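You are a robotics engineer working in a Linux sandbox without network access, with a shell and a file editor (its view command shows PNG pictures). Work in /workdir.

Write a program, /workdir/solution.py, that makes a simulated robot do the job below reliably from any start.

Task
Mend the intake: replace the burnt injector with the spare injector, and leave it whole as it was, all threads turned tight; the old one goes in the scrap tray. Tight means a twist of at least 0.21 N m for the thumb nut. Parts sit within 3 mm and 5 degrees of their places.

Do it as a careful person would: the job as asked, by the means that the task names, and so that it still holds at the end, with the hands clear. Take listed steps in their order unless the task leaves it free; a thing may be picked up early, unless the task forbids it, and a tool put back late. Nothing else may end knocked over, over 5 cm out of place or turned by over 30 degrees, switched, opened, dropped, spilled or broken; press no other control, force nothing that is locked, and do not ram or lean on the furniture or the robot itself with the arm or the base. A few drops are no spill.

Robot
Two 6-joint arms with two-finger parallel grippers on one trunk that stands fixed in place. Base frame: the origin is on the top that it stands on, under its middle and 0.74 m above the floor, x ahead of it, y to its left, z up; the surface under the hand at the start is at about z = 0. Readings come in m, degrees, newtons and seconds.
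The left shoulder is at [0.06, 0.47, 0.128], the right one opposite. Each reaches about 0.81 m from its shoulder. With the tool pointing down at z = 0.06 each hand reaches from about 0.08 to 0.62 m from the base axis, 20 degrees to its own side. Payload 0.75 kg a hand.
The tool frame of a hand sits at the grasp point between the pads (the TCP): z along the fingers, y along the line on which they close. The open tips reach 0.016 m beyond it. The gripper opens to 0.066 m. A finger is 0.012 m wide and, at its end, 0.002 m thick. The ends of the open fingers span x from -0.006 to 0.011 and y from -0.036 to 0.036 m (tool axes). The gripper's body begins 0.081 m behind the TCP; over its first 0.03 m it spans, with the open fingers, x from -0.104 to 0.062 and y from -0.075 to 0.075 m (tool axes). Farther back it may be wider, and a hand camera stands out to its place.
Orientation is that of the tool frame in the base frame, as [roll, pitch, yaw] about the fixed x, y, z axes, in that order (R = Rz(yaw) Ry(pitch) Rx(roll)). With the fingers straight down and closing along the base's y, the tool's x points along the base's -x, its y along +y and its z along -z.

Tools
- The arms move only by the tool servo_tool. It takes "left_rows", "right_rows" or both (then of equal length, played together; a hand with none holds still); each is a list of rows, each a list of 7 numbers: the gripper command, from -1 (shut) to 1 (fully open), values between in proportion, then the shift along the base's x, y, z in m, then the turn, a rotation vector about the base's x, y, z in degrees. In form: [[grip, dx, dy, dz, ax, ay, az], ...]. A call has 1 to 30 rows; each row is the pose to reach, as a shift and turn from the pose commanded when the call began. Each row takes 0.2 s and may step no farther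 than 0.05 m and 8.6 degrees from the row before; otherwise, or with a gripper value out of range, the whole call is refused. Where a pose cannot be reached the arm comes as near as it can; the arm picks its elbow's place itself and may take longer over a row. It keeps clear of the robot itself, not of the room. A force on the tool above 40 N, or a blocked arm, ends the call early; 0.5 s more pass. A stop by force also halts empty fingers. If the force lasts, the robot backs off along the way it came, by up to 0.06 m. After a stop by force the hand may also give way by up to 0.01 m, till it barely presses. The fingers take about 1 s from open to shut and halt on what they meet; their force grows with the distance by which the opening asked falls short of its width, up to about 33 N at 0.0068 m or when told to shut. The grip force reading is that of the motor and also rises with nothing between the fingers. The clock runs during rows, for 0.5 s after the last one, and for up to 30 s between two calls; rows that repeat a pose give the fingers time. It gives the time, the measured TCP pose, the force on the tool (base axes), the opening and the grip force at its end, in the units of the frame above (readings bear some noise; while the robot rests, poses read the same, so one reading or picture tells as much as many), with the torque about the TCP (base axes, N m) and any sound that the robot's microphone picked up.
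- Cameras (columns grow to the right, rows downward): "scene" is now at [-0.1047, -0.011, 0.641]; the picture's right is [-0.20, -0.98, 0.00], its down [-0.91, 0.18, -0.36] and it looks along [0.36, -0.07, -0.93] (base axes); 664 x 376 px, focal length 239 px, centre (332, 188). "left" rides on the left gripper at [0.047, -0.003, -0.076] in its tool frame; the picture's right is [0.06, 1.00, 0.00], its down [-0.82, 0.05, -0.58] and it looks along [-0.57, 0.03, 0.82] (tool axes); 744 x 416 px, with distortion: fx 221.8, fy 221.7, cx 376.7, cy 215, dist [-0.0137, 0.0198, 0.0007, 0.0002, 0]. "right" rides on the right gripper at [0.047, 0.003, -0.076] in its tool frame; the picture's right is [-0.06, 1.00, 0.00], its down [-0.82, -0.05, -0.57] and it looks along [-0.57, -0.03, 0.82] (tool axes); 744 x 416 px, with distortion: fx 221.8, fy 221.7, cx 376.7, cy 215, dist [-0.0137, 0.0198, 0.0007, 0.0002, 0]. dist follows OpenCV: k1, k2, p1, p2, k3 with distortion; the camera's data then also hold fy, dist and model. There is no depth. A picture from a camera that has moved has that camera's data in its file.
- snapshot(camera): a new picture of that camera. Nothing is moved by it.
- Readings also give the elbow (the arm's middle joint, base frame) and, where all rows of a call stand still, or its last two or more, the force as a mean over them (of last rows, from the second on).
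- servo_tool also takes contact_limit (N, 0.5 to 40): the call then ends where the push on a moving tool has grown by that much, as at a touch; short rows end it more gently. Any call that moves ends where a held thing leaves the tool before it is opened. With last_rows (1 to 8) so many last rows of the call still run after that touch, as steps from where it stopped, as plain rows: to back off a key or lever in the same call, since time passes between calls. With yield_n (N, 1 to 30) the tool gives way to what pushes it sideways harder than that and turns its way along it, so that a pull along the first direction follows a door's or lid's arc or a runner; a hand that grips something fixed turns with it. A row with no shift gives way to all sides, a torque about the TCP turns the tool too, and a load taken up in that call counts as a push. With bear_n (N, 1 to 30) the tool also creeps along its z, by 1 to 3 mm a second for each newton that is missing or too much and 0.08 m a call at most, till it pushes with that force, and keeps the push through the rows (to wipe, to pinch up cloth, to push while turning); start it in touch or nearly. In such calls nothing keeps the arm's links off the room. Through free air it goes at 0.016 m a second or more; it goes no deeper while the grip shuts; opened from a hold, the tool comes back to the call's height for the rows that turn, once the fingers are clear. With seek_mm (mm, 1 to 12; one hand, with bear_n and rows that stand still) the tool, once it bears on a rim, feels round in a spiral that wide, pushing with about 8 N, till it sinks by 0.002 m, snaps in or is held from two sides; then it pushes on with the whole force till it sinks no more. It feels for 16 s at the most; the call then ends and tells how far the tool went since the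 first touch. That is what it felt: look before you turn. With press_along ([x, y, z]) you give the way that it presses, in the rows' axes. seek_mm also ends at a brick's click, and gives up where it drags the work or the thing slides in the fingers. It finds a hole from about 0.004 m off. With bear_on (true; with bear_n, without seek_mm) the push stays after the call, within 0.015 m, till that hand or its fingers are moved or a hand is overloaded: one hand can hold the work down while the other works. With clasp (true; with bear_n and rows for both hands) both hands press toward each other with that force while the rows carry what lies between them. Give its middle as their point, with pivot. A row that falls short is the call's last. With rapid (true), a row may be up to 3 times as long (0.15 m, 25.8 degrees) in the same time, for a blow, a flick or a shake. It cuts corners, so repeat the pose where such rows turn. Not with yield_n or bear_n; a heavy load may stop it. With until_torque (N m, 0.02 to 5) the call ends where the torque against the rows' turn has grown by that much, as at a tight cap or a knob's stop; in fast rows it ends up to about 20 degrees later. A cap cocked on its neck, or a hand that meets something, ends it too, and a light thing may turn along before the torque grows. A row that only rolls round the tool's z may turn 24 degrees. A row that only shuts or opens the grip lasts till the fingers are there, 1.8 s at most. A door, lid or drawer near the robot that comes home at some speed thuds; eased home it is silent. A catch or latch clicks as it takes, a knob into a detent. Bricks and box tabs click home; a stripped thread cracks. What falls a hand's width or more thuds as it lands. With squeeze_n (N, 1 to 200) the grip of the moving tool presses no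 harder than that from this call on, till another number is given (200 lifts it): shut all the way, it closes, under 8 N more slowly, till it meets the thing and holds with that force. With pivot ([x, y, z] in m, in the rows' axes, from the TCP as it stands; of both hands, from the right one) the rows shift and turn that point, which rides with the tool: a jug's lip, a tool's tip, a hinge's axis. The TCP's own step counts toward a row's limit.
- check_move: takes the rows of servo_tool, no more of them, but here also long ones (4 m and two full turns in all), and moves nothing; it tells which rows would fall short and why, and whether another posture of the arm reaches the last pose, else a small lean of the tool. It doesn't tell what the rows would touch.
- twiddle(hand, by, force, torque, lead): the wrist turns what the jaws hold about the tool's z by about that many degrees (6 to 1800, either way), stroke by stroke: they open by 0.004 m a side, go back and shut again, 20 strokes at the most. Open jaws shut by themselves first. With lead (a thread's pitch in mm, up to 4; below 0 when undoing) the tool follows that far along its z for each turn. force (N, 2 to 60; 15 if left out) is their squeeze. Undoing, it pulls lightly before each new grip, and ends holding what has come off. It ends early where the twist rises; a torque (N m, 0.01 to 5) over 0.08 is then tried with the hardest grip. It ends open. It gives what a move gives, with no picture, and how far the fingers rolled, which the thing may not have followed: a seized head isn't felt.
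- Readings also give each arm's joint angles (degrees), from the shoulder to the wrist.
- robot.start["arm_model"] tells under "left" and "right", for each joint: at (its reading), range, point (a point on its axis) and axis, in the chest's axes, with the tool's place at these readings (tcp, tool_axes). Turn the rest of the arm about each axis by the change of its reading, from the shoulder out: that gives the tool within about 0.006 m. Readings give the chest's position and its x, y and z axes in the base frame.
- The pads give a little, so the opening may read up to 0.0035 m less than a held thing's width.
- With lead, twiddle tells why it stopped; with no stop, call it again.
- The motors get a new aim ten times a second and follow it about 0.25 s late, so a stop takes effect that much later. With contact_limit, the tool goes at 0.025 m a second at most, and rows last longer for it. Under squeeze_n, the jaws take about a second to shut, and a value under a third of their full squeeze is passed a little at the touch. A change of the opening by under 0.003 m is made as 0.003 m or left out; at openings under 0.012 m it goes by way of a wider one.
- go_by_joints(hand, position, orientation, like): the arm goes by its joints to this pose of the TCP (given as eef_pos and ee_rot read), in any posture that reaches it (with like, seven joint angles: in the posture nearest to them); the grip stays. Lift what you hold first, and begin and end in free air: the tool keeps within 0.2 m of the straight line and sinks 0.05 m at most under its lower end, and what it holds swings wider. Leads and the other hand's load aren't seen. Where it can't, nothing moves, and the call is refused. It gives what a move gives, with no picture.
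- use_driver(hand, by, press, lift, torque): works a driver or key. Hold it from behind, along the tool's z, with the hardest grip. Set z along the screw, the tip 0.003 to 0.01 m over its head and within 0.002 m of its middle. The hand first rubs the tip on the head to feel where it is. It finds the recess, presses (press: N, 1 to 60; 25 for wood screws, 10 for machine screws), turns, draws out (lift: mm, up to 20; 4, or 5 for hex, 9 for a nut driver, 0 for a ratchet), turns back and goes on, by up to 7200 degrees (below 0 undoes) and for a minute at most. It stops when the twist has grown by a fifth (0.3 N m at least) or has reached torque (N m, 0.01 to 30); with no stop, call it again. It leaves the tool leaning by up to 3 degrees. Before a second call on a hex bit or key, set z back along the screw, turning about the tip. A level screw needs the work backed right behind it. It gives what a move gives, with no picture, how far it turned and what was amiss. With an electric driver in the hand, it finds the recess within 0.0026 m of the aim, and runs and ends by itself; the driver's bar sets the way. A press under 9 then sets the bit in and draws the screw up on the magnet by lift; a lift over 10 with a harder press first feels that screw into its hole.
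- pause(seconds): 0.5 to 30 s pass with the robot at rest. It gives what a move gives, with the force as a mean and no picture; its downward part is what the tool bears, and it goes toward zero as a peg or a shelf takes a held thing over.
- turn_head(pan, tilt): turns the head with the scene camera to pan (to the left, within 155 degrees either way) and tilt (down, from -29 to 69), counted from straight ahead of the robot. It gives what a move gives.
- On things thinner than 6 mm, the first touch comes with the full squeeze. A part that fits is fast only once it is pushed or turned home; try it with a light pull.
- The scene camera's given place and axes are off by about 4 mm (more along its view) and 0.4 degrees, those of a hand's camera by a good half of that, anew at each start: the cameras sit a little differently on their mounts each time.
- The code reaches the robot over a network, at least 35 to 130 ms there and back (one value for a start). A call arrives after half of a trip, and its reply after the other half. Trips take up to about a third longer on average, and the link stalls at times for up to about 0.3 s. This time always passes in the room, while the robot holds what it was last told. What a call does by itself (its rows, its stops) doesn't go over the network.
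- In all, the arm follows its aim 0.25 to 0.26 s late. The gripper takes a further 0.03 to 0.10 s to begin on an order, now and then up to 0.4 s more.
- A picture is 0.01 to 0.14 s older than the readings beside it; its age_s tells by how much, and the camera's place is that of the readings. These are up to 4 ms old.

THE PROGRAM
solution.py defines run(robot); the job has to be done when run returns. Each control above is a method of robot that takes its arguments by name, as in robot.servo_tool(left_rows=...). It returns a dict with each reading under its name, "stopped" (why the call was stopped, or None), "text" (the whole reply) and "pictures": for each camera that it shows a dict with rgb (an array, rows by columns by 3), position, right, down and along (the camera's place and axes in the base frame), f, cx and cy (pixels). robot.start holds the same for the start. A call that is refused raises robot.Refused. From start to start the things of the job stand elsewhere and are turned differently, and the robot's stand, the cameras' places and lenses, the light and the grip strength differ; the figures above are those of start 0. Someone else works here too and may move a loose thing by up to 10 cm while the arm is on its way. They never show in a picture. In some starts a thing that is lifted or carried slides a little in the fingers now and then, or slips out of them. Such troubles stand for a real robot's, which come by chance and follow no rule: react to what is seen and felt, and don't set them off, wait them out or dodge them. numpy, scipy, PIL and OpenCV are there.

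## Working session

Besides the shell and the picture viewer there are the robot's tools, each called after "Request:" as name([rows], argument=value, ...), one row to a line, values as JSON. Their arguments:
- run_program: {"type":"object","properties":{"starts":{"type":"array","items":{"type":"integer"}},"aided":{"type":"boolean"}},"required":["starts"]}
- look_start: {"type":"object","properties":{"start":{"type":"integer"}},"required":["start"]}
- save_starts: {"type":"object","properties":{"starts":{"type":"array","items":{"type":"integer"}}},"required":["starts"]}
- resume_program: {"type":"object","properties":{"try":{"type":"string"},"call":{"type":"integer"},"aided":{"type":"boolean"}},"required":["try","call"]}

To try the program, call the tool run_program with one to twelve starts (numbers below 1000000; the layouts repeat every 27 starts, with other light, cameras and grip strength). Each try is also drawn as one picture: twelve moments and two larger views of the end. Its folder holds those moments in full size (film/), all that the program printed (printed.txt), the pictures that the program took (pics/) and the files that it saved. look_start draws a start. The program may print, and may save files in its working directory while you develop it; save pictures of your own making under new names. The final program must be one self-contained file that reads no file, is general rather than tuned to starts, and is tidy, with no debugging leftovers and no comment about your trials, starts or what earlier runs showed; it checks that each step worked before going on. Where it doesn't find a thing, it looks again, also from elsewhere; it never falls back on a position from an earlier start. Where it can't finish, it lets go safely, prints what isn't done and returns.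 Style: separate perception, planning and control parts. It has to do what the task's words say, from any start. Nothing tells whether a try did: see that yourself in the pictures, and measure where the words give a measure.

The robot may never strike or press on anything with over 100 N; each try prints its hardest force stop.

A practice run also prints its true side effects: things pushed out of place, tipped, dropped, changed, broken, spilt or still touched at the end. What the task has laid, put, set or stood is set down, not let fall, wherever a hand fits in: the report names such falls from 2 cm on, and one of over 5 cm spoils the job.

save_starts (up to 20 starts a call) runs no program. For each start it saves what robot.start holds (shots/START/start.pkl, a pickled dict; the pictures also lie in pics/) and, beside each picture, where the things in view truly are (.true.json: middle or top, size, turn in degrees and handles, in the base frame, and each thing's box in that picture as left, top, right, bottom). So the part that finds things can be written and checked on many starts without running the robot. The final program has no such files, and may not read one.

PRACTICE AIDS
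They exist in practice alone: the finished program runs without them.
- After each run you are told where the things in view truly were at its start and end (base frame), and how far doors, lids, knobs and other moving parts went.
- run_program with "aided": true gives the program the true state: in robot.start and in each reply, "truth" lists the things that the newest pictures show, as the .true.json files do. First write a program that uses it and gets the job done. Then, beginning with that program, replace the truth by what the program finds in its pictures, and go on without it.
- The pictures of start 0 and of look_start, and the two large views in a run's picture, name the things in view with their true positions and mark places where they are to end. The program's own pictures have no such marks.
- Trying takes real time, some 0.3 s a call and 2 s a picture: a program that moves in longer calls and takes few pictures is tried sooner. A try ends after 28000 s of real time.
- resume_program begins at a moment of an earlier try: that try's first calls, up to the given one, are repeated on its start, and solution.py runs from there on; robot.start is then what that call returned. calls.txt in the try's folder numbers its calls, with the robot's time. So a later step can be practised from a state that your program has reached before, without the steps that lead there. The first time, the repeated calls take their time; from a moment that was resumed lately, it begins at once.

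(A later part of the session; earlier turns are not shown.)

```bash
cd /workdir/dev; cat src/10_geometry.py src/20_solids.py src/25_things.py
```

```text
import itertools
from contextlib import contextmanager
from dataclasses import dataclass, field, replace

import cv2
import numpy as np
from scipy.spatial import ConvexHull
from scipy.spatial.transform import Rotation

# ======================================================================================
# Geometry: poses are 4 x 4 matrices, lengths are metres, angles are degrees
# ======================================================================================

MM = 0.001
X, Y, Z = np.eye(3)
DOWN = np.diag([-1.0, 1.0, -1.0])


def unit(vector):
    vector = np.asarray(vector, float)
    return vector / np.maximum(np.linalg.norm(vector, axis=-1, keepdims=True), 1e-12)


def norm(vector):
    return float(np.linalg.norm(vector))


def wrap(angle):
    return (angle + 180.0) % 360.0 - 180.0


def rotation(vector):
    return Rotation.from_rotvec(np.asarray(vector, float), degrees=True).as_matrix()


def about_y(angle):
    c, s = np.cos(np.radians(angle)), np.sin(np.radians(angle))
    return np.array([[c, 0, s], [0, 1, 0], [-s, 0, c]])


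def about_z(angle):
    c, s = np.cos(np.radians(angle)), np.sin(np.radians(angle))
    return np.array([[c, -s, 0], [s, c, 0], [0, 0, 1]])


def rotation_vector(matrix):
    return Rotation.from_matrix(matrix[:3, :3]).as_rotvec(degrees=True)


def pose(position=(0.0, 0.0, 0.0), axes=None):
    result = np.eye(4)
    result[:3, 3] = position
    if axes is not None:
        result[:3, :3] = axes
    return result


def upright(position, yaw=0.0):
    return pose(position, about_z(yaw))


def inverse(frame):
    return pose(-frame[:3, :3].T @ frame[:3, 3], frame[:3, :3].T)


def apply(frame, points):
    return np.asarray(points, float) @ frame[:3, :3].T + frame[:3, 3]


def shifted(frames, shift):
    result = frames.copy()
    result[..., :3, 3] += shift
    return result


def backed(frames, way):
    """Poses drawn back along their own z."""
    return shifted(frames, -way * frames[..., :3, 2])


def lean(tools):
    """How far tools are from pointing down."""
    return np.degrees(np.arccos(np.clip(-tools[..., 2, 2], -1, 1)))


def yaws(step):
    return [upright((0, 0, 0), yaw) for yaw in range(0, 360, step)]


def turn_about(point, vector):
    axes = rotation(vector)
    return pose(point - axes @ point, axes)


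def heading(vector):
    return float(np.degrees(np.arctan2(vector[1], vector[0])))


def angle_between(first, second):
    return float(np.degrees(np.arctan2(norm(np.cross(first, second)), np.dot(first, second))))


def swing(first, second):
    """The shortest rotation vector that takes one direction to another."""
    return unit(np.cross(first, second)) * angle_between(first, second)


def axes_along(direction):
    """Some right-handed axes whose z is the given direction."""
    z = unit(direction)
    x = unit(np.cross(Y if abs(z[1]) < 0.9 else X, z))
    return np.column_stack([x, np.cross(z, x), z])


def difference(goal, now):
    """Shift and rotation vector, in the parent frame, that take one pose to another."""
    return goal[:3, 3] - now[:3, 3], rotation_vector(goal[:3, :3] @ now[:3, :3].T)


def between(first, second, share):
    shift, turn = difference(second, first)
    return pose(first[:3, 3] + share * shift, rotation(share * turn) @ first[:3, :3])


# ======================================================================================
# Perception, part 1: the shapes of the things
# ======================================================================================

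class Rod:
    """A round cylinder between two points, given in millimetres."""

    def __init__(self, start, end, radius, colour, spacing=1.6):
        start, end = np.array(start, float) * MM, np.array(end, float) * MM
        self.frame = pose(start, axes_along(end - start))
        self.inverse = inverse(self.frame)
        self.length, self.radius = norm(end - start), radius * MM
        self.middle, self.extent = (start + end) / 2, np.hypot(self.length / 2, self.radius)
        sides = np.array([-1, 1]) * self.radius
        self.corners = apply(self.frame, list(itertools.product(sides, sides, (0, self.length))))
        self.colour = np.array(colour, float)
        self.around = max(10, int(2 * np.pi * radius / spacing))
        self.along = int(self.length / MM / spacing)

    def distance(self, points):
        local = apply(self.inverse, points)
        radial = np.hypot(local[:, 0], local[:, 1]) - self.radius
        axial = np.abs(local[:, 2] - self.length / 2) - self.length / 2
        return np.where((radial > 0) & (axial > 0), np.hypot(radial, axial), np.maximum(radial, axial))

    def hit(self, eye, rays):
        """Distance along each ray (inf for a miss) and the normal where it hits."""
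        o, d = apply(self.inverse, eye), rays @ self.frame[:3, :3]
        a = np.maximum(d[:, 0] ** 2 + d[:, 1] ** 2, 1e-12)
        b = d[:, :2] @ o[:2]
        square = b * b - a * (o[:2] @ o[:2] - self.radius ** 2)
        root = np.sqrt(np.maximum(square, 0))
        dz = np.where(np.abs(d[:, 2]) < 1e-9, 1e-9, d[:, 2])
        low, high = -o[2] / dz, (self.length - o[2]) / dz
        wall, lid = (-b - root) / a, np.minimum(low, high)
        enter = np.maximum(wall, lid)
        leave = np.minimum((-b + root) / a, np.maximum(low, high))
        radial = (o + enter[:, None] * d) * [1, 1, 0] / self.radius
        normal = np.where((wall > lid)[:, None], radial, -np.sign(dz)[:, None] * Z)
        hits = (square > 0) & (enter < leave) & (enter > 0)
        return np.where(hits, enter, np.inf), normal @ self.frame[:3, :3].T

    def outline(self, eye):
        """Points on the rims and flanks as seen from the eye, and the tangents there."""
        o = apply(self.inverse, eye)
        angles = np.arange(self.around) * 2 * np.pi / self.around
        ring = np.column_stack([np.cos(angles), np.sin(angles), 0 * angles])
        points = [self.radius * ring, self.radius * ring + self.length * Z]
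        tangents = [np.cross(Z, ring)] * 2
        half = np.arccos(min(1.0, self.radius / max(norm(o[:2]), 1e-9)))
        heights = (np.arange(self.along) + 0.5)[:, None] / max(self.along, 1) * self.length
        for angle in np.arctan2(o[1], o[0]) + np.array([-half, half]):
            points.append(self.radius * np.array([np.cos(angle), np.sin(angle), 0]) + heights * Z)
            tangents.append(np.tile(Z, (self.along, 1)))
        return apply(self.frame, np.vstack(points)), np.vstack(tangents) @ self.frame[:3, :3].T


class Hull:
    """The convex hull of some corners, given in millimetres."""

    def __init__(self, corners, colour, spacing=2.5):
        self.corners = np.array(corners, float) * MM
        self.middle = self.corners.mean(0)
        self.extent = np.linalg.norm(self.corners - self.middle, axis=1).max()
        self.colour = np.array(colour, float)
        hull = ConvexHull(self.corners)
        self.planes = np.unique(np.round(hull.equations, 7), axis=0)
        edges = set()
        for face, neighbours in enumerate(hull.neighbors):
            for other in neighbours:
                if hull.equations[face, :3] @ hull.equations[other, :3] < 0.999:
                    edges.add(tuple(sorted(set(hull.simplices[face]) & set(hull.simplices[other]))))
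        marks = []
        for a, b in sorted(edges):
            count = int(norm(self.corners[b] - self.corners[a]) / MM / spacing)
            marks += [(a, b, (k + 0.5) / count) for k in range(count)]
        self.marks = np.array(marks).reshape(-1, 3)

    def distance(self, points):
        return (points @ self.planes[:, :3].T + self.planes[:, 3]).max(1)

    def hit(self, eye, rays):
        slope = rays @ self.planes[:, :3].T
        slope = np.where(np.abs(slope) < 1e-9, 1e-9, slope)
        crossing = -(self.planes[:, :3] @ eye + self.planes[:, 3]) / slope
        entries = np.where(slope < 0, crossing, -np.inf)
        enter, leave = entries.max(1), np.where(slope > 0, crossing, np.inf).min(1)
        hits = (enter < leave) & (enter > 0)
        return np.where(hits, enter, np.inf), self.planes[entries.argmax(1), :3]

    def outline(self, _eye):
        a, b = (self.corners[self.marks[:, k].astype(int)] for k in (0, 1))
        return a + self.marks[:, 2:] * (b - a), unit(b - a)


def box(xs, ys, zs, colour, spacing=2.5, frame=None):
    corners = np.array(list(itertools.product(xs, ys, zs)), float)
    return Hull(corners if frame is None else apply(frame, corners), colour, spacing)


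def peg(x, y, bottom, top, radius, colour, spacing=1.6):
    return Rod((x, y, bottom), (x, y, top), radius, colour, spacing)


@dataclass(eq=False)
class Body:
    """Shapes at a pose in the base frame."""
    shapes: list
    frame: np.ndarray

    def moved(self, motion):
        return Body(self.shapes, motion @ self.frame)

    @property
    def corners(self):
        return apply(self.frame, np.vstack([shape.corners for shape in self.shapes]))

    @property
    def middle(self):
        return apply(self.frame, self.shapes[0].middle)

    def distance(self, points):
        local = apply(inverse(self.frame), points)
        return np.min([shape.distance(local) for shape in self.shapes], axis=0)


def cast(bodies, eye, rays):
    """Distance (inf for a miss) and expected colour along rays from one point."""
    depth, colour = np.full(len(rays), np.inf), np.zeros((len(rays), 3))
    for body in bodies:
        origin, local = apply(inverse(body.frame), eye), rays @ body.frame[:3, :3]
        for shape in body.shapes:
            way = shape.middle - origin
            gap = way @ way - shape.extent ** 2
            near = np.flatnonzero(local @ way > (np.sqrt(gap) if gap > 0 else -np.inf))
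            if len(near):
                distance, normal = shape.hit(origin, local[near])
                nearer = distance < depth[near]
                light = 0.74 + 0.26 * (normal[nearer] @ body.frame[2, :3])
                depth[near[nearer]], colour[near[nearer]] = distance[nearer], light[:, None] * shape.colour
    return depth, colour


BENCH_BLUE, PLATE_GREY, ALLOY, CAP_GREY = (58, 98, 138), (74, 78, 90), (165, 168, 176), (138, 147, 166)
BRASS, BROWN, YELLOW, STEEL = (150, 114, 25), (78, 46, 22), (220, 184, 35), (160, 164, 172)
BLACK, RED, BLUE, SHADE = (16, 16, 19), (190, 24, 28), (40, 88, 128), (25, 28, 33)
ROBOT_GREY, MAST_BLUE, PAPER = (27, 29, 34), (50, 55, 80), (205, 203, 198)

# The intake's frame stands on the bench under the injector, x toward the flange, y toward the rest.
INTAKE = [
    box((-60, 65), (-85, 75), (0, 12), PLATE_GREY, 4),
    box((-45.2, -19), (26, 66.2), (12, 12.3), RED),
    Rod((-28, 0, 42), (28.3, 0, 42), 22, ALLOY, 2.5),
    box((28.3, 33.4), (-29.3, 29.3), (16.4, 67.3), ALLOY),
    box((35.7, 48.2), (-33.2, 33.2), (12, 72), BLUE),
    Rod((-50, 0, 42), (-28, 0, 42), 25.3, BLACK, 2.5),
    Rod((-43.4, 0, 42), (-34, 0, 42), 26, STEEL, 2.5),
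    peg(0, 0, 42, 88, 14.6, ALLOY),
    peg(0, 0, 88, 88.1, 8.2, SHADE),
    peg(0, -36, 12, 122, 8.1, ALLOY),
    peg(0, -36, 122, 140, 2.7, STEEL, 1.0),
    box((-20, 20), (169.6, 270.5), (0, 19.8), CAP_GREY),
    box((-20, 20), (154.2, 285.8), (0, 3), STEEL),
    peg(0, 190, 19.8, 19.9, 8.4, SHADE),
    peg(0, 250, 19.8, 19.9, 8.4, SHADE),
]
REST_HOLES = [pose((0, 0.19, 0.004)), pose((0, 0.25, 0.004))]
THREAD_PITCH, THREAD_LENGTH = 1 * MM, 6.5 * MM
NUT = [peg(0, 0, 20.9, 30.8, 14, BRASS), peg(0, 0, 0, 20.9, 7.5, BRASS)]
CAP = [peg(0, 0, 0, 22.7, 11, CAP_GREY), Rod((0, 0, 17.4), (0, 35.8, 17.4), 4.1, CAP_GREY),
       Hull([(s * x, y, z) for s in (-1, 1) for x, y in ((6.6, 0), (9.8, -36)) for z in (1, 7.3)], CAP_GREY, 1.6),
       peg(0, -36, 1, 7.3, 9.8, CAP_GREY), peg(0, -36, 7.3, 7.4, 3.3, SHADE, 1.0)]
TRAY = [box((-68, 68), (-52, 52), (0, 38), RED, 3), box((-75, 75), (-60, 60), (38, 45), RED, 3)]
TRAY_FLOOR = 0.004
TRAY_WALLS = [box((-68, 68), (-52, 52), (0, 4), RED, 99),
              *(box((63 * s, 75 * s), (-60, 60), (0, 45), RED, 99) for s in (-1, 1)),
              *(box((-75, 75), (48 * s, 60 * s), (0, 45), RED, 99) for s in (-1, 1))]
LEAFLET = [Hull([(x, y, z) for x in (-211, 211) for y, z in ((-94, 0), (-92, 0), (55, 264), (57, 264))], PAPER, 6),
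           box((-211, 211), (-92, 97), (0, 2), PAPER, 6)]
LEAFLET_SPACE = [Hull([(x, y, z) for x in (-212, 212) for y, z in ((-97, 0), (98, 0), (50, 266), (60, 266))],
                      PAPER, 999)]
MAST = [peg(0, 0, 0, 50, 52, ALLOY, 99), Rod((0, 0, 50), (-140, 0, 455), 32, MAST_BLUE, 99)]
ARM_FOOT = [peg(0, 0, 0, 25, 105, ROBOT_GREY, 99), peg(0, 0, 0, 175, 66, ROBOT_GREY, 99),
            box((-200, -50), (-55, 55), (0, 80), ROBOT_GREY, 99)]


def injector(plastic, metal):
    """An injector on its nozzle, its plug toward -x."""
    plug = pose((0, 0, 35.5), rotation(21 * Y))
    return [peg(0, 0, 22.5, 51.4, 9.8, plastic), peg(0, 0, 1, 22.5, 6.6, 0.6 * np.array(metal)),
            peg(0, 0, 51.4, 67, 5.8, metal), box((-23.5, 0), (-6.4, 6.4), (-4, 3.5), plastic, 1.2, plug),
            box((-24, -23.5), (-4.4, 4.4), (-3.2, 3.2), BLACK, 1.2, plug)]


def finger(side):
    tip = [(x, side * y, 15.5) for x in (-2.2, 7.7) for y in (-0.1, 1.7)]
    root = [(x, side * y, -57) for x in (-26.3, 24.3) for y in (6.4, 27.9)]
    return [Hull(tip + root, ROBOT_GREY, 1.2),
            Rod((18.8, side * 6.2, -51.1), (18.8, side * 23.7, -51.1), 9, ROBOT_GREY, 0.9),
            box((-26, 20), (side * 6.5, side * 23), (-85, -57), ROBOT_GREY, 99)]


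FINGERS = {side: finger(side) for side in (-1, 1)}
PAD = np.array([2.7, 0, 11]) * MM
FULL_OPENING = 0.066


def finger_bodies(tool, opening):
    return [Body(shapes, tool @ pose(side * opening / 2 * Y)) for side, shapes in FINGERS.items()]


def tipped(shapes, turn):
    """The pose in which some shapes, turned from upright, just touch a level surface."""
    axes = rotation(turn)
    lowest = min((shape.outline(Z)[0] @ axes[2]).min() for shape in shapes)
    return pose(-lowest * Z, axes)


@dataclass(eq=False)
class Thing:
    """Something to be found: how it looks and rests, the room it takes, and where it is."""
    name: str
    shapes: list
    telltales: list
    rests: list = field(default_factory=lambda: [np.eye(4)])
    solids: list = None
    frame: np.ndarray = None
    last_place: np.ndarray = field(default_factory=lambda: 0.2 * X)

    @property
    def body(self):
        return Body(self.shapes, self.frame)

    @property
    def solid(self):
        return Body(self.solids or self.shapes, self.frame)

    def level(self):
        """Take a slight lean out of the pose: it shows poorly, and a thing at rest has one of a few leans."""
        axis = self.frame[:3, 2]
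        error = min((angle_between(axis, Z) - angle_between(rest[:3, 2], Z) for rest in self.rests), key=abs)
        if abs(error) < 5:
            self.frame = turn_about(self.body.middle, error * unit(np.cross(axis, Z))) @ self.frame


@dataclass
class Grip:
    """A section for the pads, its axis along z; spins maps the ways round it to their costs."""
    frame: np.ndarray
    width: float
    spins: dict
    can_fit: bool = False


def all_round(step, cost):
    return dict.fromkeys(range(0, 360, step), cost)


@dataclass(eq=False)
class Part(Thing):
    """A piece of the intake. It comes clear of its seat when lifted by its entry.

    Its tumbles are pairs of poses: let go in the first, it tips over into the second.
    """
    grips: list = None
    tumbles: list = field(default_factory=list)
    seat: np.ndarray = None
    entry: float = 0.0
    round: bool = False
    stemmed: bool = False
    seated: bool = False
    inspected: bool = False


def an_injector(name, plastic, metal):
    shapes = injector(plastic, metal)
    body = Grip(pose(46 * MM * Z), 19.6 * MM, {**all_round(30, 2.0), 0: 0.0, 180: 1.0}, can_fit=True)
    inlet = Grip(pose(61 * MM * Z), 11.6 * MM, all_round(30, 3.0), can_fit=True)
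    nozzle = Grip(pose(14 * MM * Z), 14.5 * MM, all_round(30, 3.0))
    return Part(name, shapes, [((-0.002, 0, 0.039), plastic)],
                rests=[np.eye(4), tipped(shapes, 90 * X), tipped(shapes, -90 * X)],
                grips=[body, inlet, nozzle], seat=pose(66 * MM * Z), entry=22 * MM, stemmed=True)


def a_cap():
    cup = Grip(pose(11 * MM * Z), 22 * MM, {**all_round(15, 2.0), 90: 0.0, 270: 0.0}, can_fit=True)
    pipe = Grip(pose(np.array([0, 25, 17.4]) * MM, about_z(90) @ about_y(90)), 8.6 * MM, all_round(15, 3.0))
    tab = Grip(pose(np.array([0, -27, 4.2]) * MM, about_z(90) @ about_y(90)), 6.3 * MM, {90: 4.0, 270: 4.0})
    falls = [(tilt * way, outcome * way) for way in (Y, -Y) for tilt, outcome in ((15, 0), (30, 0), (110, 90))]
    return Part("fuel cap", CAP, [((0, -0.003, 0.012), CAP_GREY)],
                rests=[np.eye(4), *(tipped(CAP, turn) for turn in (90 * Y, -90 * Y, 155 * X, 180 * X))],
                tumbles=[(tipped(CAP, start), tipped(CAP, end)) for start, end in [*falls, (45 * X, 0 * X)]],
                grips=[cup, pipe, tab], seat=pose(121 * MM * Z), entry=18 * MM)


def a_nut():
    head = Grip(pose(24 * MM * Z), 28 * MM, {**all_round(30, 1.0), 90: 0.0, 270: 0.0}, can_fit=True)
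    stem = Grip(pose(9 * MM * Z), 15 * MM, all_round(30, 3.0))
    return Part("thumb nut", NUT, [((0, 0, 0.022), BRASS)],
                rests=[np.eye(4), tipped(NUT, 73 * X), tipped(NUT, 180 * X)],
                tumbles=[(tipped(NUT, tilt * X), tipped(NUT, 73 * X)) for tilt in (90, 105)],
                grips=[head, stem], seat=pose(np.array([0, -36, 128]) * MM), entry=12 * MM, round=True, stemmed=True)
```

```bash
cd /workdir/dev; cat src/45_plan.py
```

```text
# ======================================================================================
# Planning, part 2: room to move
# ======================================================================================

AMPLE = 0.03
TRAVEL_MARGIN = 0.012


def skin(shapes, spacing):
    """Points spread over the surfaces of some shapes."""
    found = []
    for shape in shapes:
        steps = [np.linspace(low, high, 2 + int((high - low) / spacing))
                 for low, high in zip(shape.corners.min(0), shape.corners.max(0))]
        grid = np.stack(np.meshgrid(*steps), -1).reshape(-1, 3)
        points = np.vstack([grid[np.abs(shape.distance(grid)) < 0.6 * spacing], shape.corners])
        for _ in range(4):
            gap = shape.distance(points)
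            slope = np.column_stack([shape.distance(points + 1e-6 * axis) - gap for axis in np.eye(3)])
            points = points - gap[:, None] * unit(slope)
        found.append(points)
    return np.vstack(found)


FINGER_SKIN = skin(FINGERS[1], 6 * MM)
FINGER_MARGINS = np.interp(FINGER_SKIN[:, 2], (-0.06, 0.01), (4 * MM, 1 * MM))
PALM = [box((-104, 62), (-75, 75), (-135, -81), ROBOT_GREY, 999), box((32, 66), (-22, 22), (-90, -68), ROBOT_GREY, 999)]
PALM_SKIN, PALM_CORNERS = skin(PALM, 12 * MM), Body(PALM, np.eye(4)).corners
PALM_MARGIN = 7 * MM


def finger_points(opening):
    return np.vstack([(FINGER_SKIN + opening / 2 * Y) * [1, side, 1] for side in (-1, 1)])


def clearance(hand, joints, opening, solids, load=None):
    """The least room, beyond their margins, that an arm, its hand and its load have; AMPLE at most."""
    tool, (links, radii) = hand.tool(joints), hand.linkage.spheres(joints)
    carried = load.corners if load else np.zeros((0, 3))
    points = np.vstack([apply(tool, np.vstack([finger_points(opening), PALM_SKIN, carried])), links])
    margins = np.r_[FINGER_MARGINS, FINGER_MARGINS, np.full(len(PALM_SKIN), PALM_MARGIN), np.zeros(len(carried)), radii]
    least = min(AMPLE, (points[:, 2] - margins).min())
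    for body in solids:
        local, corners = apply(inverse(body.frame), points), np.vstack([shape.corners for shape in body.shapes])
        near = np.maximum(corners.min(0) - local, local - corners.max(0)).max(1) < margins + max(least, 0)
        if near.any():
            least = min(least, *((shape.distance(local[near]) - margins[near]).min() for shape in body.shapes))
    return least


def reach(hand, tools):
    """The joints for some poses; nan where they aren't well within the arm's limits."""
    joints = hand.joints_for(tools)
    low = np.maximum(hand.linkage.limits[:, 0] + 6, [-135, -99, hand.linkage.crook + 20, -130, 18, -180])
    high = np.minimum(hand.linkage.limits[:, 1] - 6, [135, 99, 151, 130, 180, 180])
    return np.where(np.all((low < joints) & (joints < high), axis=-1, keepdims=True), joints, np.nan)


def home(waist=0.0):
    """The joints with the hand drawn in and held high."""
    return np.array([waist, -17.0, 80.0, 0.0, 117.0, 0.0])


def raised(hand, joints, height):
    """The joints with the tool lifted to a height, and drawn in as far as that needs; nan if none do."""
    tool = hand.tool(joints)
    if tool[2, 3] >= height:
        return joints
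    inward = unit((hand.linkage.shoulder - tool[:3, 3]) * [1, 1, 0])
    options = reach(hand, np.array([shifted(tool, (height - tool[2, 3]) * Z + way * inward)
                                    for way in np.arange(0, 0.2, 0.02)]))
    return next((found for found in options if np.abs(found - joints).max() < 90), joints * np.nan)


def ways(hand, start, goal):
    """Lists of joints that lead from start to goal, the low and plain ones first."""
    ends, found = np.array([hand.tool(start), hand.tool(goal)]), []
    for height in np.arange(min(*ends[:, 2, 3], 0.38), 0.40, 0.025):
        first, last = raised(hand, start, height), raised(hand, goal, height)
        found += [(height, [first, last]), (height + 0.25, [first, home(first[0]), home(last[0]), last])]
    random = np.random.default_rng(0)
    for spread in np.linspace(0.04, 0.25, 200):
        corners = shifted(ends, spread * random.uniform((-1, -1, 0), 1, (2, 3)))
        if np.abs(reach(hand, corners) - [start, goal]).max() < 90:
            found.append((corners[:, 2, 3].max() + spread + 0.03, reach(hand, corners)))
    return [[start, *way, goal] for _, way in sorted(found, key=lambda option: option[0]) if in_reach(way)]


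def route(hand, start, goal, opening, solids, load):
    """The best way through joint space that keeps its distance, as a list of joints; None if all touch."""
    def room(joints):
        return clearance(hand, joints, opening, solids, load)

    def steps(way):
        fine = np.vstack([np.linspace(a, b, 2 + int(norm((b - a) * [1, 1, 1, 0.5, 0.5, 0.25]) / 2.0))[1:]
                          for a, b in zip(way, way[1:])])
        return itertools.chain(*(fine[first::8] for first in (4, 0, 2, 6, 1, 3, 5, 7)))

    best, most = None, min(0.0, room(start), room(goal)) - 1 * MM
    enough = min(TRAVEL_MARGIN, room(start), room(goal)) - 1 * MM
    for way in ways(hand, start, goal):
        least = AMPLE
        for joints in steps(way):
            least = min(least, room(joints))
            if least < min(enough, most):
                break
        if least >= enough:
            return way[1:]
        if least > most:
            best, most = way[1:], least
    return best


# ======================================================================================
# Planning, part 3: what it costs to take or leave a part
# ======================================================================================

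HOVER = 0.055
LIFT = 0.02
FINGER_ROOM, LEAST_FINGER_ROOM = 0.013, 0.007
MOST_LEAN = 65.0


@dataclass(eq=False)
class Grasp:
    """A hand's tool pose in the frame of a part, and the width between its pads."""
    hand: str
    frame: np.ndarray
    width: float
    cost: float = 0.0
    can_fit: bool = True


@dataclass(eq=False)
class Spot:
    """A pose to take a part from or let it go in, on a thing or on the bench; it goes in from so far above."""
    local: np.ndarray
    on: Thing = None
    entry: float = 0.0
    cost: float = 0.0
    is_seat: bool = False
    tumbles_to: np.ndarray = None

    @property
    def frame(self):
        return self.local if self.on is None else self.on.frame @ self.local

    @property
    def outcome(self):
        return Spot(self.frame if self.tumbles_to is None else self.tumbles_to)


@dataclass
class Contact:
    """A grasp at a spot, and how wide the fingers open there."""
    grasp: Grasp
    spot: Spot
    opening: float


def pinches(part, hands):
    """All ways to pinch a part in which the fingers touch it nowhere but at their pads."""
    body, found = Body(part.shapes, np.eye(4)), []
    for grip in part.grips:
        shut, parted = (finger_points(grip.width + room) for room in (0, LEAST_FINGER_ROOM))
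        for (spin, cost), tilt in itertools.product(grip.spins.items(), range(-180, 180, 15)):
            frame = grip.frame @ pose(axes=about_z(spin) @ about_y(tilt) @ DOWN) @ pose(-PAD)
            if body.distance(apply(frame, shut)).min() > -0.7 * MM < body.distance(apply(frame, parted)).min() - 2.5 * MM:
                found += [Grasp(hand, frame, grip.width, cost, grip.can_fit) for hand in hands]
    return found


class Efforts:
    """A table of what it costs to use each of some grasps at each of some spots.

    It is filled in from the arms' postures; the room round the hand is checked entry by entry, on demand.
    """

    def __init__(self, planner, grasps, spots, solids):
        self.hands, self.grasps, self.spots, self.solids = planner.hands, grasps, spots, solids
        self.costs, self.openings = np.full((len(grasps), len(spots)), np.inf, np.float32), {}
        self.grasp_frames = np.array([grasp.frame for grasp in grasps])
        self.grasp_costs = np.array([grasp.cost for grasp in grasps], np.float32)
        self.spot_frames = np.reshape([spot.frame for spot in spots], (-1, 4, 4))
        self.rises = np.array([spot.entry + LIFT for spot in spots])
        seats, spot_costs = np.array([spot.is_seat for spot in spots], bool), np.array([spot.cost for spot in spots])
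        possible = self.grasp_frames[:, :3, 2] @ self.spot_frames[:, 2, :3].T < -np.cos(np.radians(MOST_LEAN))
        possible &= np.logical_or.outer([grasp.can_fit for grasp in grasps], ~seats)
        for name, now in planner.postures().items():
            g, s = np.nonzero(possible & np.array([[grasp.hand == name] for grasp in grasps]))
            tools = self.spot_frames[s] @ self.grasp_frames[g]
            clear = (tools[:, 2] @ np.c_[PALM_CORNERS, np.ones(len(PALM_CORNERS))].T).min(1) > PALM_MARGIN
            g, s, tools = g[clear], s[clear], tools[clear]
            costs = spot_costs[s] + lean(tools) / 12 * (1 + seats[s]) + self.strain(self.postures(name, g, s), now)
            for failed in planner.failures[name]:
                alike = np.sum(tools[:, :3, :3] * failed[:3, :3], axis=(1, 2)) > 1 + 2 * np.cos(np.radians(20))
                costs += 4.0 * (alike & (np.linalg.norm(tools[:, :3, 3] - failed[:3, 3], axis=1) < 0.02))
            self.costs[g, s] = np.where(np.isnan(costs), np.inf, costs)

    def postures(self, hand, g, s):
        """The joints at the spot, on the way there, and with the part lifted."""
        tools = self.spot_frames[s] @ self.grasp_frames[g]
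        lifted = shifted(tools, np.multiply.outer(self.rises[s], Z))
        return reach(self.hands[hand], np.array([tools, backed(tools, HOVER / 2), backed(tools, HOVER), lifted]))

    @staticmethod
    def strain(postures, now):
        """A cost that grows with the way to go and toward the arm's limits; nan if the postures don't join up."""
        _, _, elbow, roll, pitch, spin = postures[0].T
        excess = [(80 - elbow) / 25, (elbow - 142) / 6, np.abs(roll) / 60, (38 - pitch) / 8, (np.abs(spin) - 130) / 25,
                  np.abs(postures[0] - now).sum(1) / 400]
        return np.where(np.abs(postures - postures[0]).max(axis=(0, 2)) < 45, np.maximum(excess, 0).sum(0), np.nan)

    def check(self, g, s):
        """Add the cost of tight room to an entry; True if that was known already or adds nothing."""
        if (g, s) in self.openings:
            return True
        grasp, extra = self.grasps[g], np.inf
        postures = self.postures(grasp.hand, g, s)
        for finger_room, cost in ((FINGER_ROOM, 0.0), (LEAST_FINGER_ROOM, 1.5)):
            self.openings[g, s] = opening = grasp.width + finger_room
            rooms = (clearance(self.hands[grasp.hand], joints, opening, self.solids) for joints in postures)
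            rooms = list(itertools.takewhile(lambda room: room >= 0, rooms))
            if len(rooms) == len(postures):
                extra = cost + max(0.0, 1 - min(rooms) / (4 * MM))
                break
        self.costs[g, s] += extra
        return extra == 0

    def contact(self, g, s):
        return Contact(self.grasps[g], self.spots[s], self.openings[g, s])


def cheapest_chain(in_hand, leaves, releases, retakes):
    """The cheapest way to a goal, given what it costs to have each grasp in hand and to take it anew at a stop.

    Returns its cost, and the entries of the tables that it uses, as (table, grasp, spot).
    """
    remaining = [leaves.costs.min(1)]
    for _ in range(3 if releases.spots else 0):
        onward = (retakes.costs + (retakes.grasp_costs + remaining[-1])[:, None]).min(0)
        remaining.append((releases.costs + onward).min(1))
    totals = in_hand + np.array(remaining)
    (stops, g), chain = np.unravel_index(totals.argmin(), totals.shape), []
    for later in remaining[:stops][::-1]:
        onward = retakes.costs + (retakes.grasp_costs + later)[:, None]
        s = np.argmin(releases.costs[g] + onward.min(0))
        chain.append((releases, g, s))
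        g = onward[:, s].argmin()
        chain.append((retakes, g, s))
    return totals.min(), [*chain, (leaves, g, leaves.costs[g].argmin())]


# ======================================================================================
# Planning, part 4: which hand takes a part how, and where it goes
# ======================================================================================

NUT_HOLD = 0.034


@dataclass
class Strokes:
    """The hand that turns the nut, and how far its last joint is free to turn either way."""
    hand: str
    tight_end: float
    loose_end: float


class Planner:
    """Chooses hands, grasps, spots and viewpoints for the scene as it is believed to be."""

    AWKWARD = 6.0
    PATIENCE = 4000

    def __init__(self, scene, hands, postures):
        self.scene, self.hands, self.postures = scene, hands, postures
        self.grasps = {part: pinches(part, hands) for part in scene.parts}
        self.failures = {hand: [] for hand in hands}

    def avoid(self, hand, tool):
        """Prefer other ways from now on to a pose at which a hand has failed."""
        self.failures[hand].append(tool)

    def seat_spots(self, part):
        rise = THREAD_LENGTH if part is self.scene.nut else 0.0
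        return [Spot(shifted(part.seat, rise * Z) @ yaw, self.scene.intake, part.entry - rise, is_seat=True)
                for yaw in yaws(30 if part.round else 360)]

    def tray_spots(self):
        return [Spot(pose((x, 0, TRAY_FLOOR)) @ yaw, self.scene.tray, cost=20 * abs(x))
                for x in (0, -0.025, 0.025) for yaw in yaws(30)]

    def open_places(self, part, spacing):
        """Places on the bench with their costs, the best first: near the intake, and well away from tall things."""
        scene, chosen = self.scene, []
        places, solids = np.reshape(scene.free_places, (-1, 3)), scene.solids(part)
        room, headroom = (np.min([body.distance(places + height * Z) for body in bodies], axis=0)
                          for bodies, height in ((solids, 0.01), (scene.robot, 0.14)))
        costs = 1.0 + 6 * np.linalg.norm(places - scene.intake.frame[:3, 3], axis=1)
        costs += 20 * np.maximum(0.08 - room, 0) + 25 * np.maximum(0.16 - headroom, 0)
        costs += 20 * np.maximum(0.16 - scene.bench.depth(places), 0)
        if scene.leaflet.frame is not None:
            ways = np.linspace(scene.intake.frame[:3, 3], places, 12).reshape(-1, 3) + 0.1 * Z
            costs += 40 * np.maximum(0.08 - scene.leaflet.solid.distance(ways), 0).reshape(12, -1).mean(0)
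        for k in np.argsort(costs):
            if room[k] > 0.05 and all(norm(places[k] - place) > spacing for place, _ in chosen):
                chosen.append((places[k], costs[k]))
        return chosen

    def parking_spots(self, part):
        return [Spot(pose(place) @ yaw, cost=cost) for place, cost in self.open_places(part, 0.05) for yaw in yaws(45)]

    def stops(self, part):
        """Spots to let a part go at, any way up, to take it anew."""
        spots = []
        for (place, cost), yaw in itertools.product(self.open_places(part, 0.11)[:10], yaws(45)):
            there = pose(place) @ yaw
            spots += [Spot(there @ rest, cost=cost + (rest[2, 2] < 0.9)) for rest in part.rests]
            spots += [Spot(there @ start, cost=cost + 4, tumbles_to=there @ end) for start, end in part.tumbles]
        return spots

    def search(self, part, grasps, goals, starts):
        """The first contact of the best way to one of some goals, with stops where that is better, or None.

        Without spots to start from, the part is in the first of the grasps already.
        """
        def table(spots):
            return Efforts(self, grasps, spots, self.scene.solids(part))

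        takes, leaves, (least, contact) = table(starts), table(goals), (np.inf, None)
        in_hand = np.r_[0.0, np.full(len(grasps) - 1, np.inf)]
        for with_stops in (False, True):
            stops = self.stops(part) if with_stops else []
            releases, retakes = table(stops), table([stop.outcome for stop in stops])
            for _ in range(self.PATIENCE):
                cost, chain = cheapest_chain(takes.costs.min(1) + takes.grasp_costs if starts else in_hand,
                                             leaves, releases, retakes)
                if cost >= least:
                    break
                if starts:
                    chain.insert(0, (takes, chain[0][1], takes.costs[chain[0][1]].argmin()))
                if all(efforts.check(g, s) for efforts, g, s in chain):
                    least, contact = cost, chain[0][0].contact(*chain[0][1:])
            if least < self.AWKWARD + min(goal.cost for goal in goals):
                break
        return contact

    def take(self, part, goals):
        """How to take a part on its way to one of some goals, or None."""
        levelled = part.frame @ upright((0, 0, 0), heading(part.frame[2]) + 90)
        poses = [levelled @ yaw for yaw in yaws(30)] if part.round else [part.frame]
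        return self.search(part, self.grasps[part], goals, [Spot(frame, entry=part.entry) for frame in poses])

    def leave(self, part, goals, held):
        """Where to let go of a held part on its way to one of some goals, or None."""
        return self.search(part, [replace(held, cost=np.inf), *self.grasps[part]], goals, [])

    def nut_tool(self, hand, spin):
        """The tool's pose round the nut on its stud, with the last joint at that angle; nan beyond reach."""
        place = np.r_[self.scene.seat_of(self.scene.nut)[:2, 3], self.scene.nut.frame[2, 3] + NUT_HOLD]
        return self.hands[hand].tool(np.r_[self.hands[hand].joints_for(pose(place, DOWN))[:5], spin])

    def strokes(self):
        """The best hand and range to turn the nut with, or None."""
        nut, options, spins = self.scene.nut, [], np.arange(-160, 161, 16)
        for name, hand in self.hands.items():
            grasps = [Grasp(name, self.nut_tool(name, spin), nut.grips[0].width) for spin in spins]
            efforts = Efforts(self, grasps, [Spot(np.eye(4))], self.scene.solids(nut))
            for g in np.flatnonzero(efforts.costs < np.inf):
                efforts.check(g, 0)
            for free, run in itertools.groupby(range(len(spins)), key=lambda g: efforts.costs[g, 0] < np.inf):
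                run = list(run)
                if free and len(run) > 4:
                    ends = sorted(spins[[run[0], run[-1]]], key=lambda spin: -hand.linkage.side * spin)
                    options.append((efforts.costs[run].min() - 0.15 * len(run), Strokes(name, *ends)))
        return min(options, key=lambda option: option[0], default=(0, None))[1]

    def lookouts(self, place, distance, hands, load=None):
        """Hands and joints that point the fingers at a place from free air, the easiest first."""
        options, solids, now = [], self.scene.solids(), self.postures()
        for name, yaw, slant, extra in itertools.product(hands, range(0, 360, 45), (0, 20, 40), (0, 0.04, 0.1)):
            hand = self.hands[name]
            outward = unit((place - hand.linkage.shoulder) * [1, 1, 0])
            tool = backed(pose(place, rotation(slant * np.cross(outward, Z)) @ about_z(yaw) @ DOWN), distance + extra)
            joints = reach(hand, tool)
            if in_reach(joints):
                options.append((slant / 15 + 50 * extra + np.abs(joints - now[name]).sum() / 150, name, joints))
        for _, name, joints in sorted(options, key=lambda option: option[0]):
            if clearance(self.hands[name], joints, FULL_OPENING, solids, load) > 0.018:
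                yield name, joints
```

```bash
cd /workdir/dev; cat src/60_control.py; cat src/40_arm.py
```

```text
# ======================================================================================
# Control, part 1: one arm with its hand and camera
# ======================================================================================

class Setback(Exception):
    """A step went wrong in a way that can be made good."""


class Slip(Setback):
    """A held part has left the fingers."""


class DeadEnd(Exception):
    """The job can't go on."""


class Drive:
    """Tracks the pose that an arm is commanded to, and how far its joints lag behind that.

    A joint comes to rest short of its command by a sag, plus a dead band against its last
    direction. A Kalman filter learns both, and any error in the commanded pose, from free moves.
    """

    BAND = np.array([0.27, 0.55, 0.5, 0.25, 0.25, 0.35])
    SAG = np.array([0.1, 0.4, 0.5, 0.3, 0.3, 0.15])

    def __init__(self, linkage, joints):
        self.linkage, self.joints = linkage, joints
        self.sag, self.band = np.zeros(6), self.BAND.copy()
        self.covariance = np.diag(np.r_[np.zeros(6), self.SAG, 0.35 * self.BAND] ** 2)
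        self.aim, self.exact = None, False
        self.restart(linkage.forward(joints)[0], exact=False)

    def restart(self, aim, exact):
        """Begin anew from a commanded pose that is known exactly, or roughly."""
        self.aim, self.exact = aim, exact
        self.covariance[:6, :] = self.covariance[:, :6] = 0
        self.covariance[:6, :6] = np.diag(np.array([4.0, 4.0, 5.0, 1.0, 1.0, 0.6]) * (0.02 if exact else 1)) ** 2

    def aimed_joints(self, joints):
        shift, turn = difference(self.aim, self.linkage.forward(joints)[0])
        solved = self.linkage.solve(self.aim)
        if not in_reach(solved):
            return joints + np.linalg.lstsq(self.linkage.jacobian(joints), np.r_[shift, turn], rcond=1e-4)[0]
        return joints + wrap(solved - joints)

    def strain(self, joints):
        return self.aimed_joints(joints) - joints - self.sag

    def learn(self, joints, direction):
        """Take in where the joints came to rest; direction is -1 to 1, and 0 where one stood still."""
        kept = np.exp(-0.002 - norm((joints - self.joints)[1:5]) / 90.0)
        fade = np.r_[np.ones(6), np.full(6, kept), np.ones(6)]
        self.joints, self.sag = joints, self.sag * kept
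        growth = np.r_[np.full(3, 0.02), np.full(3, 0.002), np.sqrt(1 - kept ** 2) * self.SAG,
                       (0.02 + 0.2 * np.sqrt(1 - kept ** 2)) * self.BAND]
        self.covariance = self.covariance * np.outer(fade, fade) + np.diag(growth ** 2)
        to_base = np.eye(6) * MM
        to_base[3:, 3:] = self.aim[:3, :3]
        slopes = np.hstack([-np.linalg.solve(self.linkage.jacobian(joints), to_base), np.eye(6), np.diag(direction)])
        surprise = self.strain(joints) - direction * self.band
        noise = np.diag((0.1 + (1 - np.abs(direction)) * self.band) ** 2)
        if surprise @ np.linalg.solve(slopes @ self.covariance @ slopes.T + noise, surprise) > 60:
            self.covariance[:6, :6] += np.diag([8.0, 8.0, 8.0, 1.5, 1.5, 1.5]) ** 2
        gain = self.covariance @ slopes.T @ np.linalg.inv(slopes @ self.covariance @ slopes.T + noise)
        change = gain @ surprise
        self.covariance -= gain @ slopes @ self.covariance
        self.aim = pose(self.aim[:3, 3] + change[:3] * MM, self.aim[:3, :3] @ rotation(change[3:6]))
        self.sag += change[6:12]
        self.band = np.clip(self.band + change[12:], 0.2 * self.BAND, 3.5 * self.BAND)


class Arm:
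    """Moves one arm to true poses, works its fingers, and takes pictures with its camera."""

    def __init__(self, robot, hand):
        self.robot, self.hand, self.reading = robot, hand, robot.start
        self.linkage = Linkage(robot.start["arm_model"][hand], np.array(robot.start["chest position"]))
        self.estimate = HandEstimate(self.linkage)
        self.drive = Drive(self.linkage, self.joints)
        self.grip = 1.0
        self.load, self.width = None, 0.0

    def read(self, name):
        return np.array(self.reading[f"{self.hand}_{name}"], float)

    @property
    def read_pose(self):
        return pose(self.read("eef_pos"), Rotation.from_euler("xyz", self.read("ee_rot"), degrees=True).as_matrix())

    @property
    def joints(self):
        coarse = self.read("joint angles")[MOVING_JOINTS]
        solved = self.linkage.solve(self.read_pose)
        return solved if np.abs(solved - coarse).max() < 0.4 else coarse

    @property
    def tool(self):
        return self.estimate.tool(self.joints)

    @property
    def opening(self):
        return float(self.read("opening"))

    def picture(self):
        view = View(self.robot.snapshot(camera=self.hand)["pictures"][self.hand])
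        if self.estimate.mount is None:
            self.estimate.measure_mount(view, self.read_pose, self.opening)
        self.estimate.age(self.joints)
        self.estimate.place(view, self.opening, self.load)
        return view

    def anchor(self):
        """Give the robot the believed command outright, so that it is known exactly."""
        aim = self.drive.aim
        angles = Rotation.from_matrix(aim[:3, :3]).as_euler("xyz", degrees=True)
        try:
            self.reading = self.robot.go_by_joints(hand=self.hand, position=aim[:3, 3].tolist(),
                                                   orientation=angles.tolist(), like=self.read("joint angles").tolist())
        except self.robot.Refused:
            return
        self.drive.restart(aim, exact=True)

    def send(self, aims, **options):
        """Play commanded poses as the rows of one call; True if it ended at the torque asked for."""
        rows = [[self.grip, *np.concatenate(difference(aim, self.drive.aim)).tolist()] for aim in aims]
        self.reading = self.robot.servo_tool(**{f"{self.hand}_rows": rows}, **options)
        self.drive.aim, stopped = aims[-1], self.reading["stopped"] or ""
        if not stopped and "out of reach" in self.reading["text"]:
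            stopped = "the arm fell short"
        if stopped:
            self.drive.restart(self.read_pose, exact=False)
        if self.load and ("left the tool" in stopped or self.opening < self.width - 6 * MM):
            self.load = None
            raise Slip("the part slipped out of the fingers")
        if stopped and not ("until_torque" in options and "torque grew" in stopped):
            raise Setback(stopped)
        return bool(stopped)

    def command(self, aims, step=0.03, roll=22.5, **options):
        """Command joint angles in turn, with as many rows between them as the limits ask for."""
        rows, last = [], self.drive.aimed_joints(self.joints)
        for aim in aims:
            rolling = np.abs(aim - last)[:5].max() < 1e-6
            for count in itertools.count(1):
                poses = [self.linkage.forward(joints)[0] for joints in np.linspace(last, aim, count + 1)]
                if np.abs(aim - last).max() / count < 24 and all(
                        norm(shift) < step and norm(turn) < (roll if rolling else 7.5)
                        for shift, turn in map(difference, poses[1:], poses)):
                    break
            rows, last = rows + poses[1:], aim
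        while rows:
            turned = np.cumsum([norm(turn) for _, turn in map(difference, rows, [self.drive.aim, *rows])])
            count = min(30, int(np.sum(turned < 175)))
            if self.send(rows[:count], **options):
                return True
            rows = rows[count:]
        return False

    def follow(self, path, step=0.03, free=True):
        """Go through joint readings, each joint aimed past its goal by its sag and dead band."""
        drive, before, last, aims = self.drive, self.joints, self.joints, []
        direction = np.clip(drive.strain(last) / drive.band, -1, 1)
        run = np.zeros(6)
        for joints in path:
            change = joints - last
            direction = np.clip(direction + change / 0.04, -1, 1)
            run = np.where(change * run > 0, run + change, change)
            aims.append(joints + drive.sag + direction * drive.band)
            last = joints
        self.command(aims, step)
        if free:
            moved = (np.abs(self.joints - before) > 0.12) | (np.abs(run) > 0.12)
            drive.learn(self.joints, np.where(moved & (np.abs(direction) == 1), direction, 0.0))

    def line(self, goal, step=0.008, free=True):
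        """Move the tool straight to a pose."""
        start = self.tool
        shift, turn = difference(goal, start)
        count = int(np.ceil(max(norm(shift) / step, norm(turn) / 6.0, 1)))
        path = self.estimate.joints_for(np.array([between(start, goal, (k + 1) / count) for k in range(count)]))
        if not in_reach(path) or np.abs(path - self.joints).max() > 100:
            raise Setback("the way is out of reach")
        self.follow(path, max(1.6 * step, 0.015), free)

    def settle(self, goal, within=0.9 * MM, tries=3):
        """Correct the tool's pose until it is close to the goal."""
        for _ in range(tries):
            shift, turn = difference(goal, self.tool)
            if norm(shift * [1, 1, 0.5]) < within and norm(turn) < 0.7:
                return
            self.line(goal)

    def press_down(self, goal, beyond, step=3 * MM):
        """Sink toward a pose in small steps until something holds the tool up; False if nothing did."""
        for height in np.arange(self.tool[2, 3] - goal[2, 3] - step, -beyond - 2 * step, -step):
            self.line(shifted(goal, height * Z), free=False)
            if self.tool[2, 3] - goal[2, 3] - height > 3 * MM:
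                return True
        return False

    def ease(self):
        """Stop pressing, and stay."""
        self.line(shifted(self.tool, 0.2 * MM * Z), free=False)

    def roll(self, spin, pace=22.5, **options):
        """Turn the last joint alone to an angle; True if it ended at the torque asked for."""
        return self.command([np.r_[self.drive.aimed_joints(self.joints)[:5], spin]], roll=pace, **options)

    def open(self, opening):
        self.load, self.grip = None, float(np.clip(2 * opening / FULL_OPENING - 1, -1, 1))
        self.send([self.drive.aim])

    def shut(self, width, squeeze=200):
        """Pinch something; False if what lies between the fingers hasn't that width."""
        self.width, self.grip = width, -1.0
        self.send([self.drive.aim], squeeze_n=squeeze)
        return -4 * MM < self.opening - width < 1.5 * MM


# ======================================================================================
# Planning, part 1: the arms' kinematics
# ======================================================================================

MOVING_JOINTS = [0, 1, 3, 4, 5, 6]


def in_reach(joints):
    return not np.isnan(joints).any()


class Linkage:
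    """An arm with waist, shoulder, elbow and a three-joint wrist, measured from its model."""

    def __init__(self, model, chest):
        points, at = np.array(model["point"]) + chest, np.array(model["at"])
        self.side = float(np.sign(model["axis"][0][2]))
        self.shoulder, elbow, wrist = points[1], points[3], points[5]
        self.upper, self.fore = norm(elbow - self.shoulder), norm(wrist - elbow)
        self.hand = norm(np.array(model["tcp"]) + chest - wrist)
        upper_arm = about_z(-self.side * at[0]) @ (elbow - self.shoulder)
        self.crook = float(np.degrees(np.arctan2(upper_arm[0], upper_arm[2]))) - at[1]
        self.limits = np.array(model["range"])[MOVING_JOINTS]

    def forward(self, q):
        """The tool's pose, and the places of elbow and wrist."""
        waist = about_z(self.side * q[0])
        elbow = self.shoulder + self.upper * (waist @ about_y(q[1] + self.crook))[:, 2]
        forearm = waist @ about_y(q[1] + q[2])
        wrist = elbow + self.fore * forearm[:, 2]
        axes = forearm @ about_z(self.side * q[3]) @ about_y(q[4]) @ about_z(self.side * q[5])
        return pose(wrist + self.hand * axes[:, 2], axes), elbow, wrist

    def spheres(self, q):
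        """Middles and radii that cover the links; the upper arm runs straight, then crooks to the elbow."""
        _, elbow, wrist = self.forward(q)
        crook = self.shoulder + self.upper * (about_z(self.side * q[0]) @ about_y(q[1]))[:, 2]
        middles = np.vstack([np.linspace(self.shoulder, crook, 16)[8:], np.linspace(elbow, wrist, 10)])
        return middles, np.r_[np.linspace(0.034, 0.04, 8), np.full(10, 0.05)]

    def solve(self, tools):
        """Joint angles (elbow up, wrist bent down) for tool poses; nan beyond reach."""
        x, y, z = np.moveaxis(tools[..., :3, 3] - self.hand * tools[..., :3, 2] - self.shoulder, -1, 0)
        cosine = (x * x + y * y + z * z - self.upper ** 2 - self.fore ** 2) / (2 * self.upper * self.fore)
        bend = np.arccos(np.where(np.abs(cosine) < 1, cosine, np.nan))
        raised = np.arctan2(self.fore * np.sin(bend), self.upper + self.fore * np.cos(bend))
        waist, upper = np.arctan2(y, x), np.arctan2(np.hypot(x, y), z) - raised
        cw, sw, cf, sf = np.cos(waist), np.sin(waist), np.cos(upper + bend), np.sin(upper + bend)
        forearm = np.array([[cf * cw, cf * sw, -sf], [-sw, cw, 0 * cw], [sf * cw, sf * sw, cf]])
        rest = np.einsum("ij...,...jk->ik...", forearm, tools[..., :3, :3])
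        roll, spin = np.arctan2(rest[1, 2], rest[0, 2]), np.arctan2(rest[2, 1], -rest[2, 0])
        angles = np.degrees(np.stack([waist, upper, bend, roll, np.arccos(np.clip(rest[2, 2], -1, 1)), spin], -1))
        return angles * [self.side, 1, 1, self.side, 1, self.side] + [0, -self.crook, self.crook, 0, 0, 0]

    def jacobian(self, q):
        """The tool's shift (m) and turn (degrees) for one degree of each joint."""
        tool = self.forward(q)[0]
        return np.column_stack([np.concatenate(difference(self.forward(q + 1e-3 * e)[0], tool)) / 1e-3
                                for e in np.eye(6)])
```

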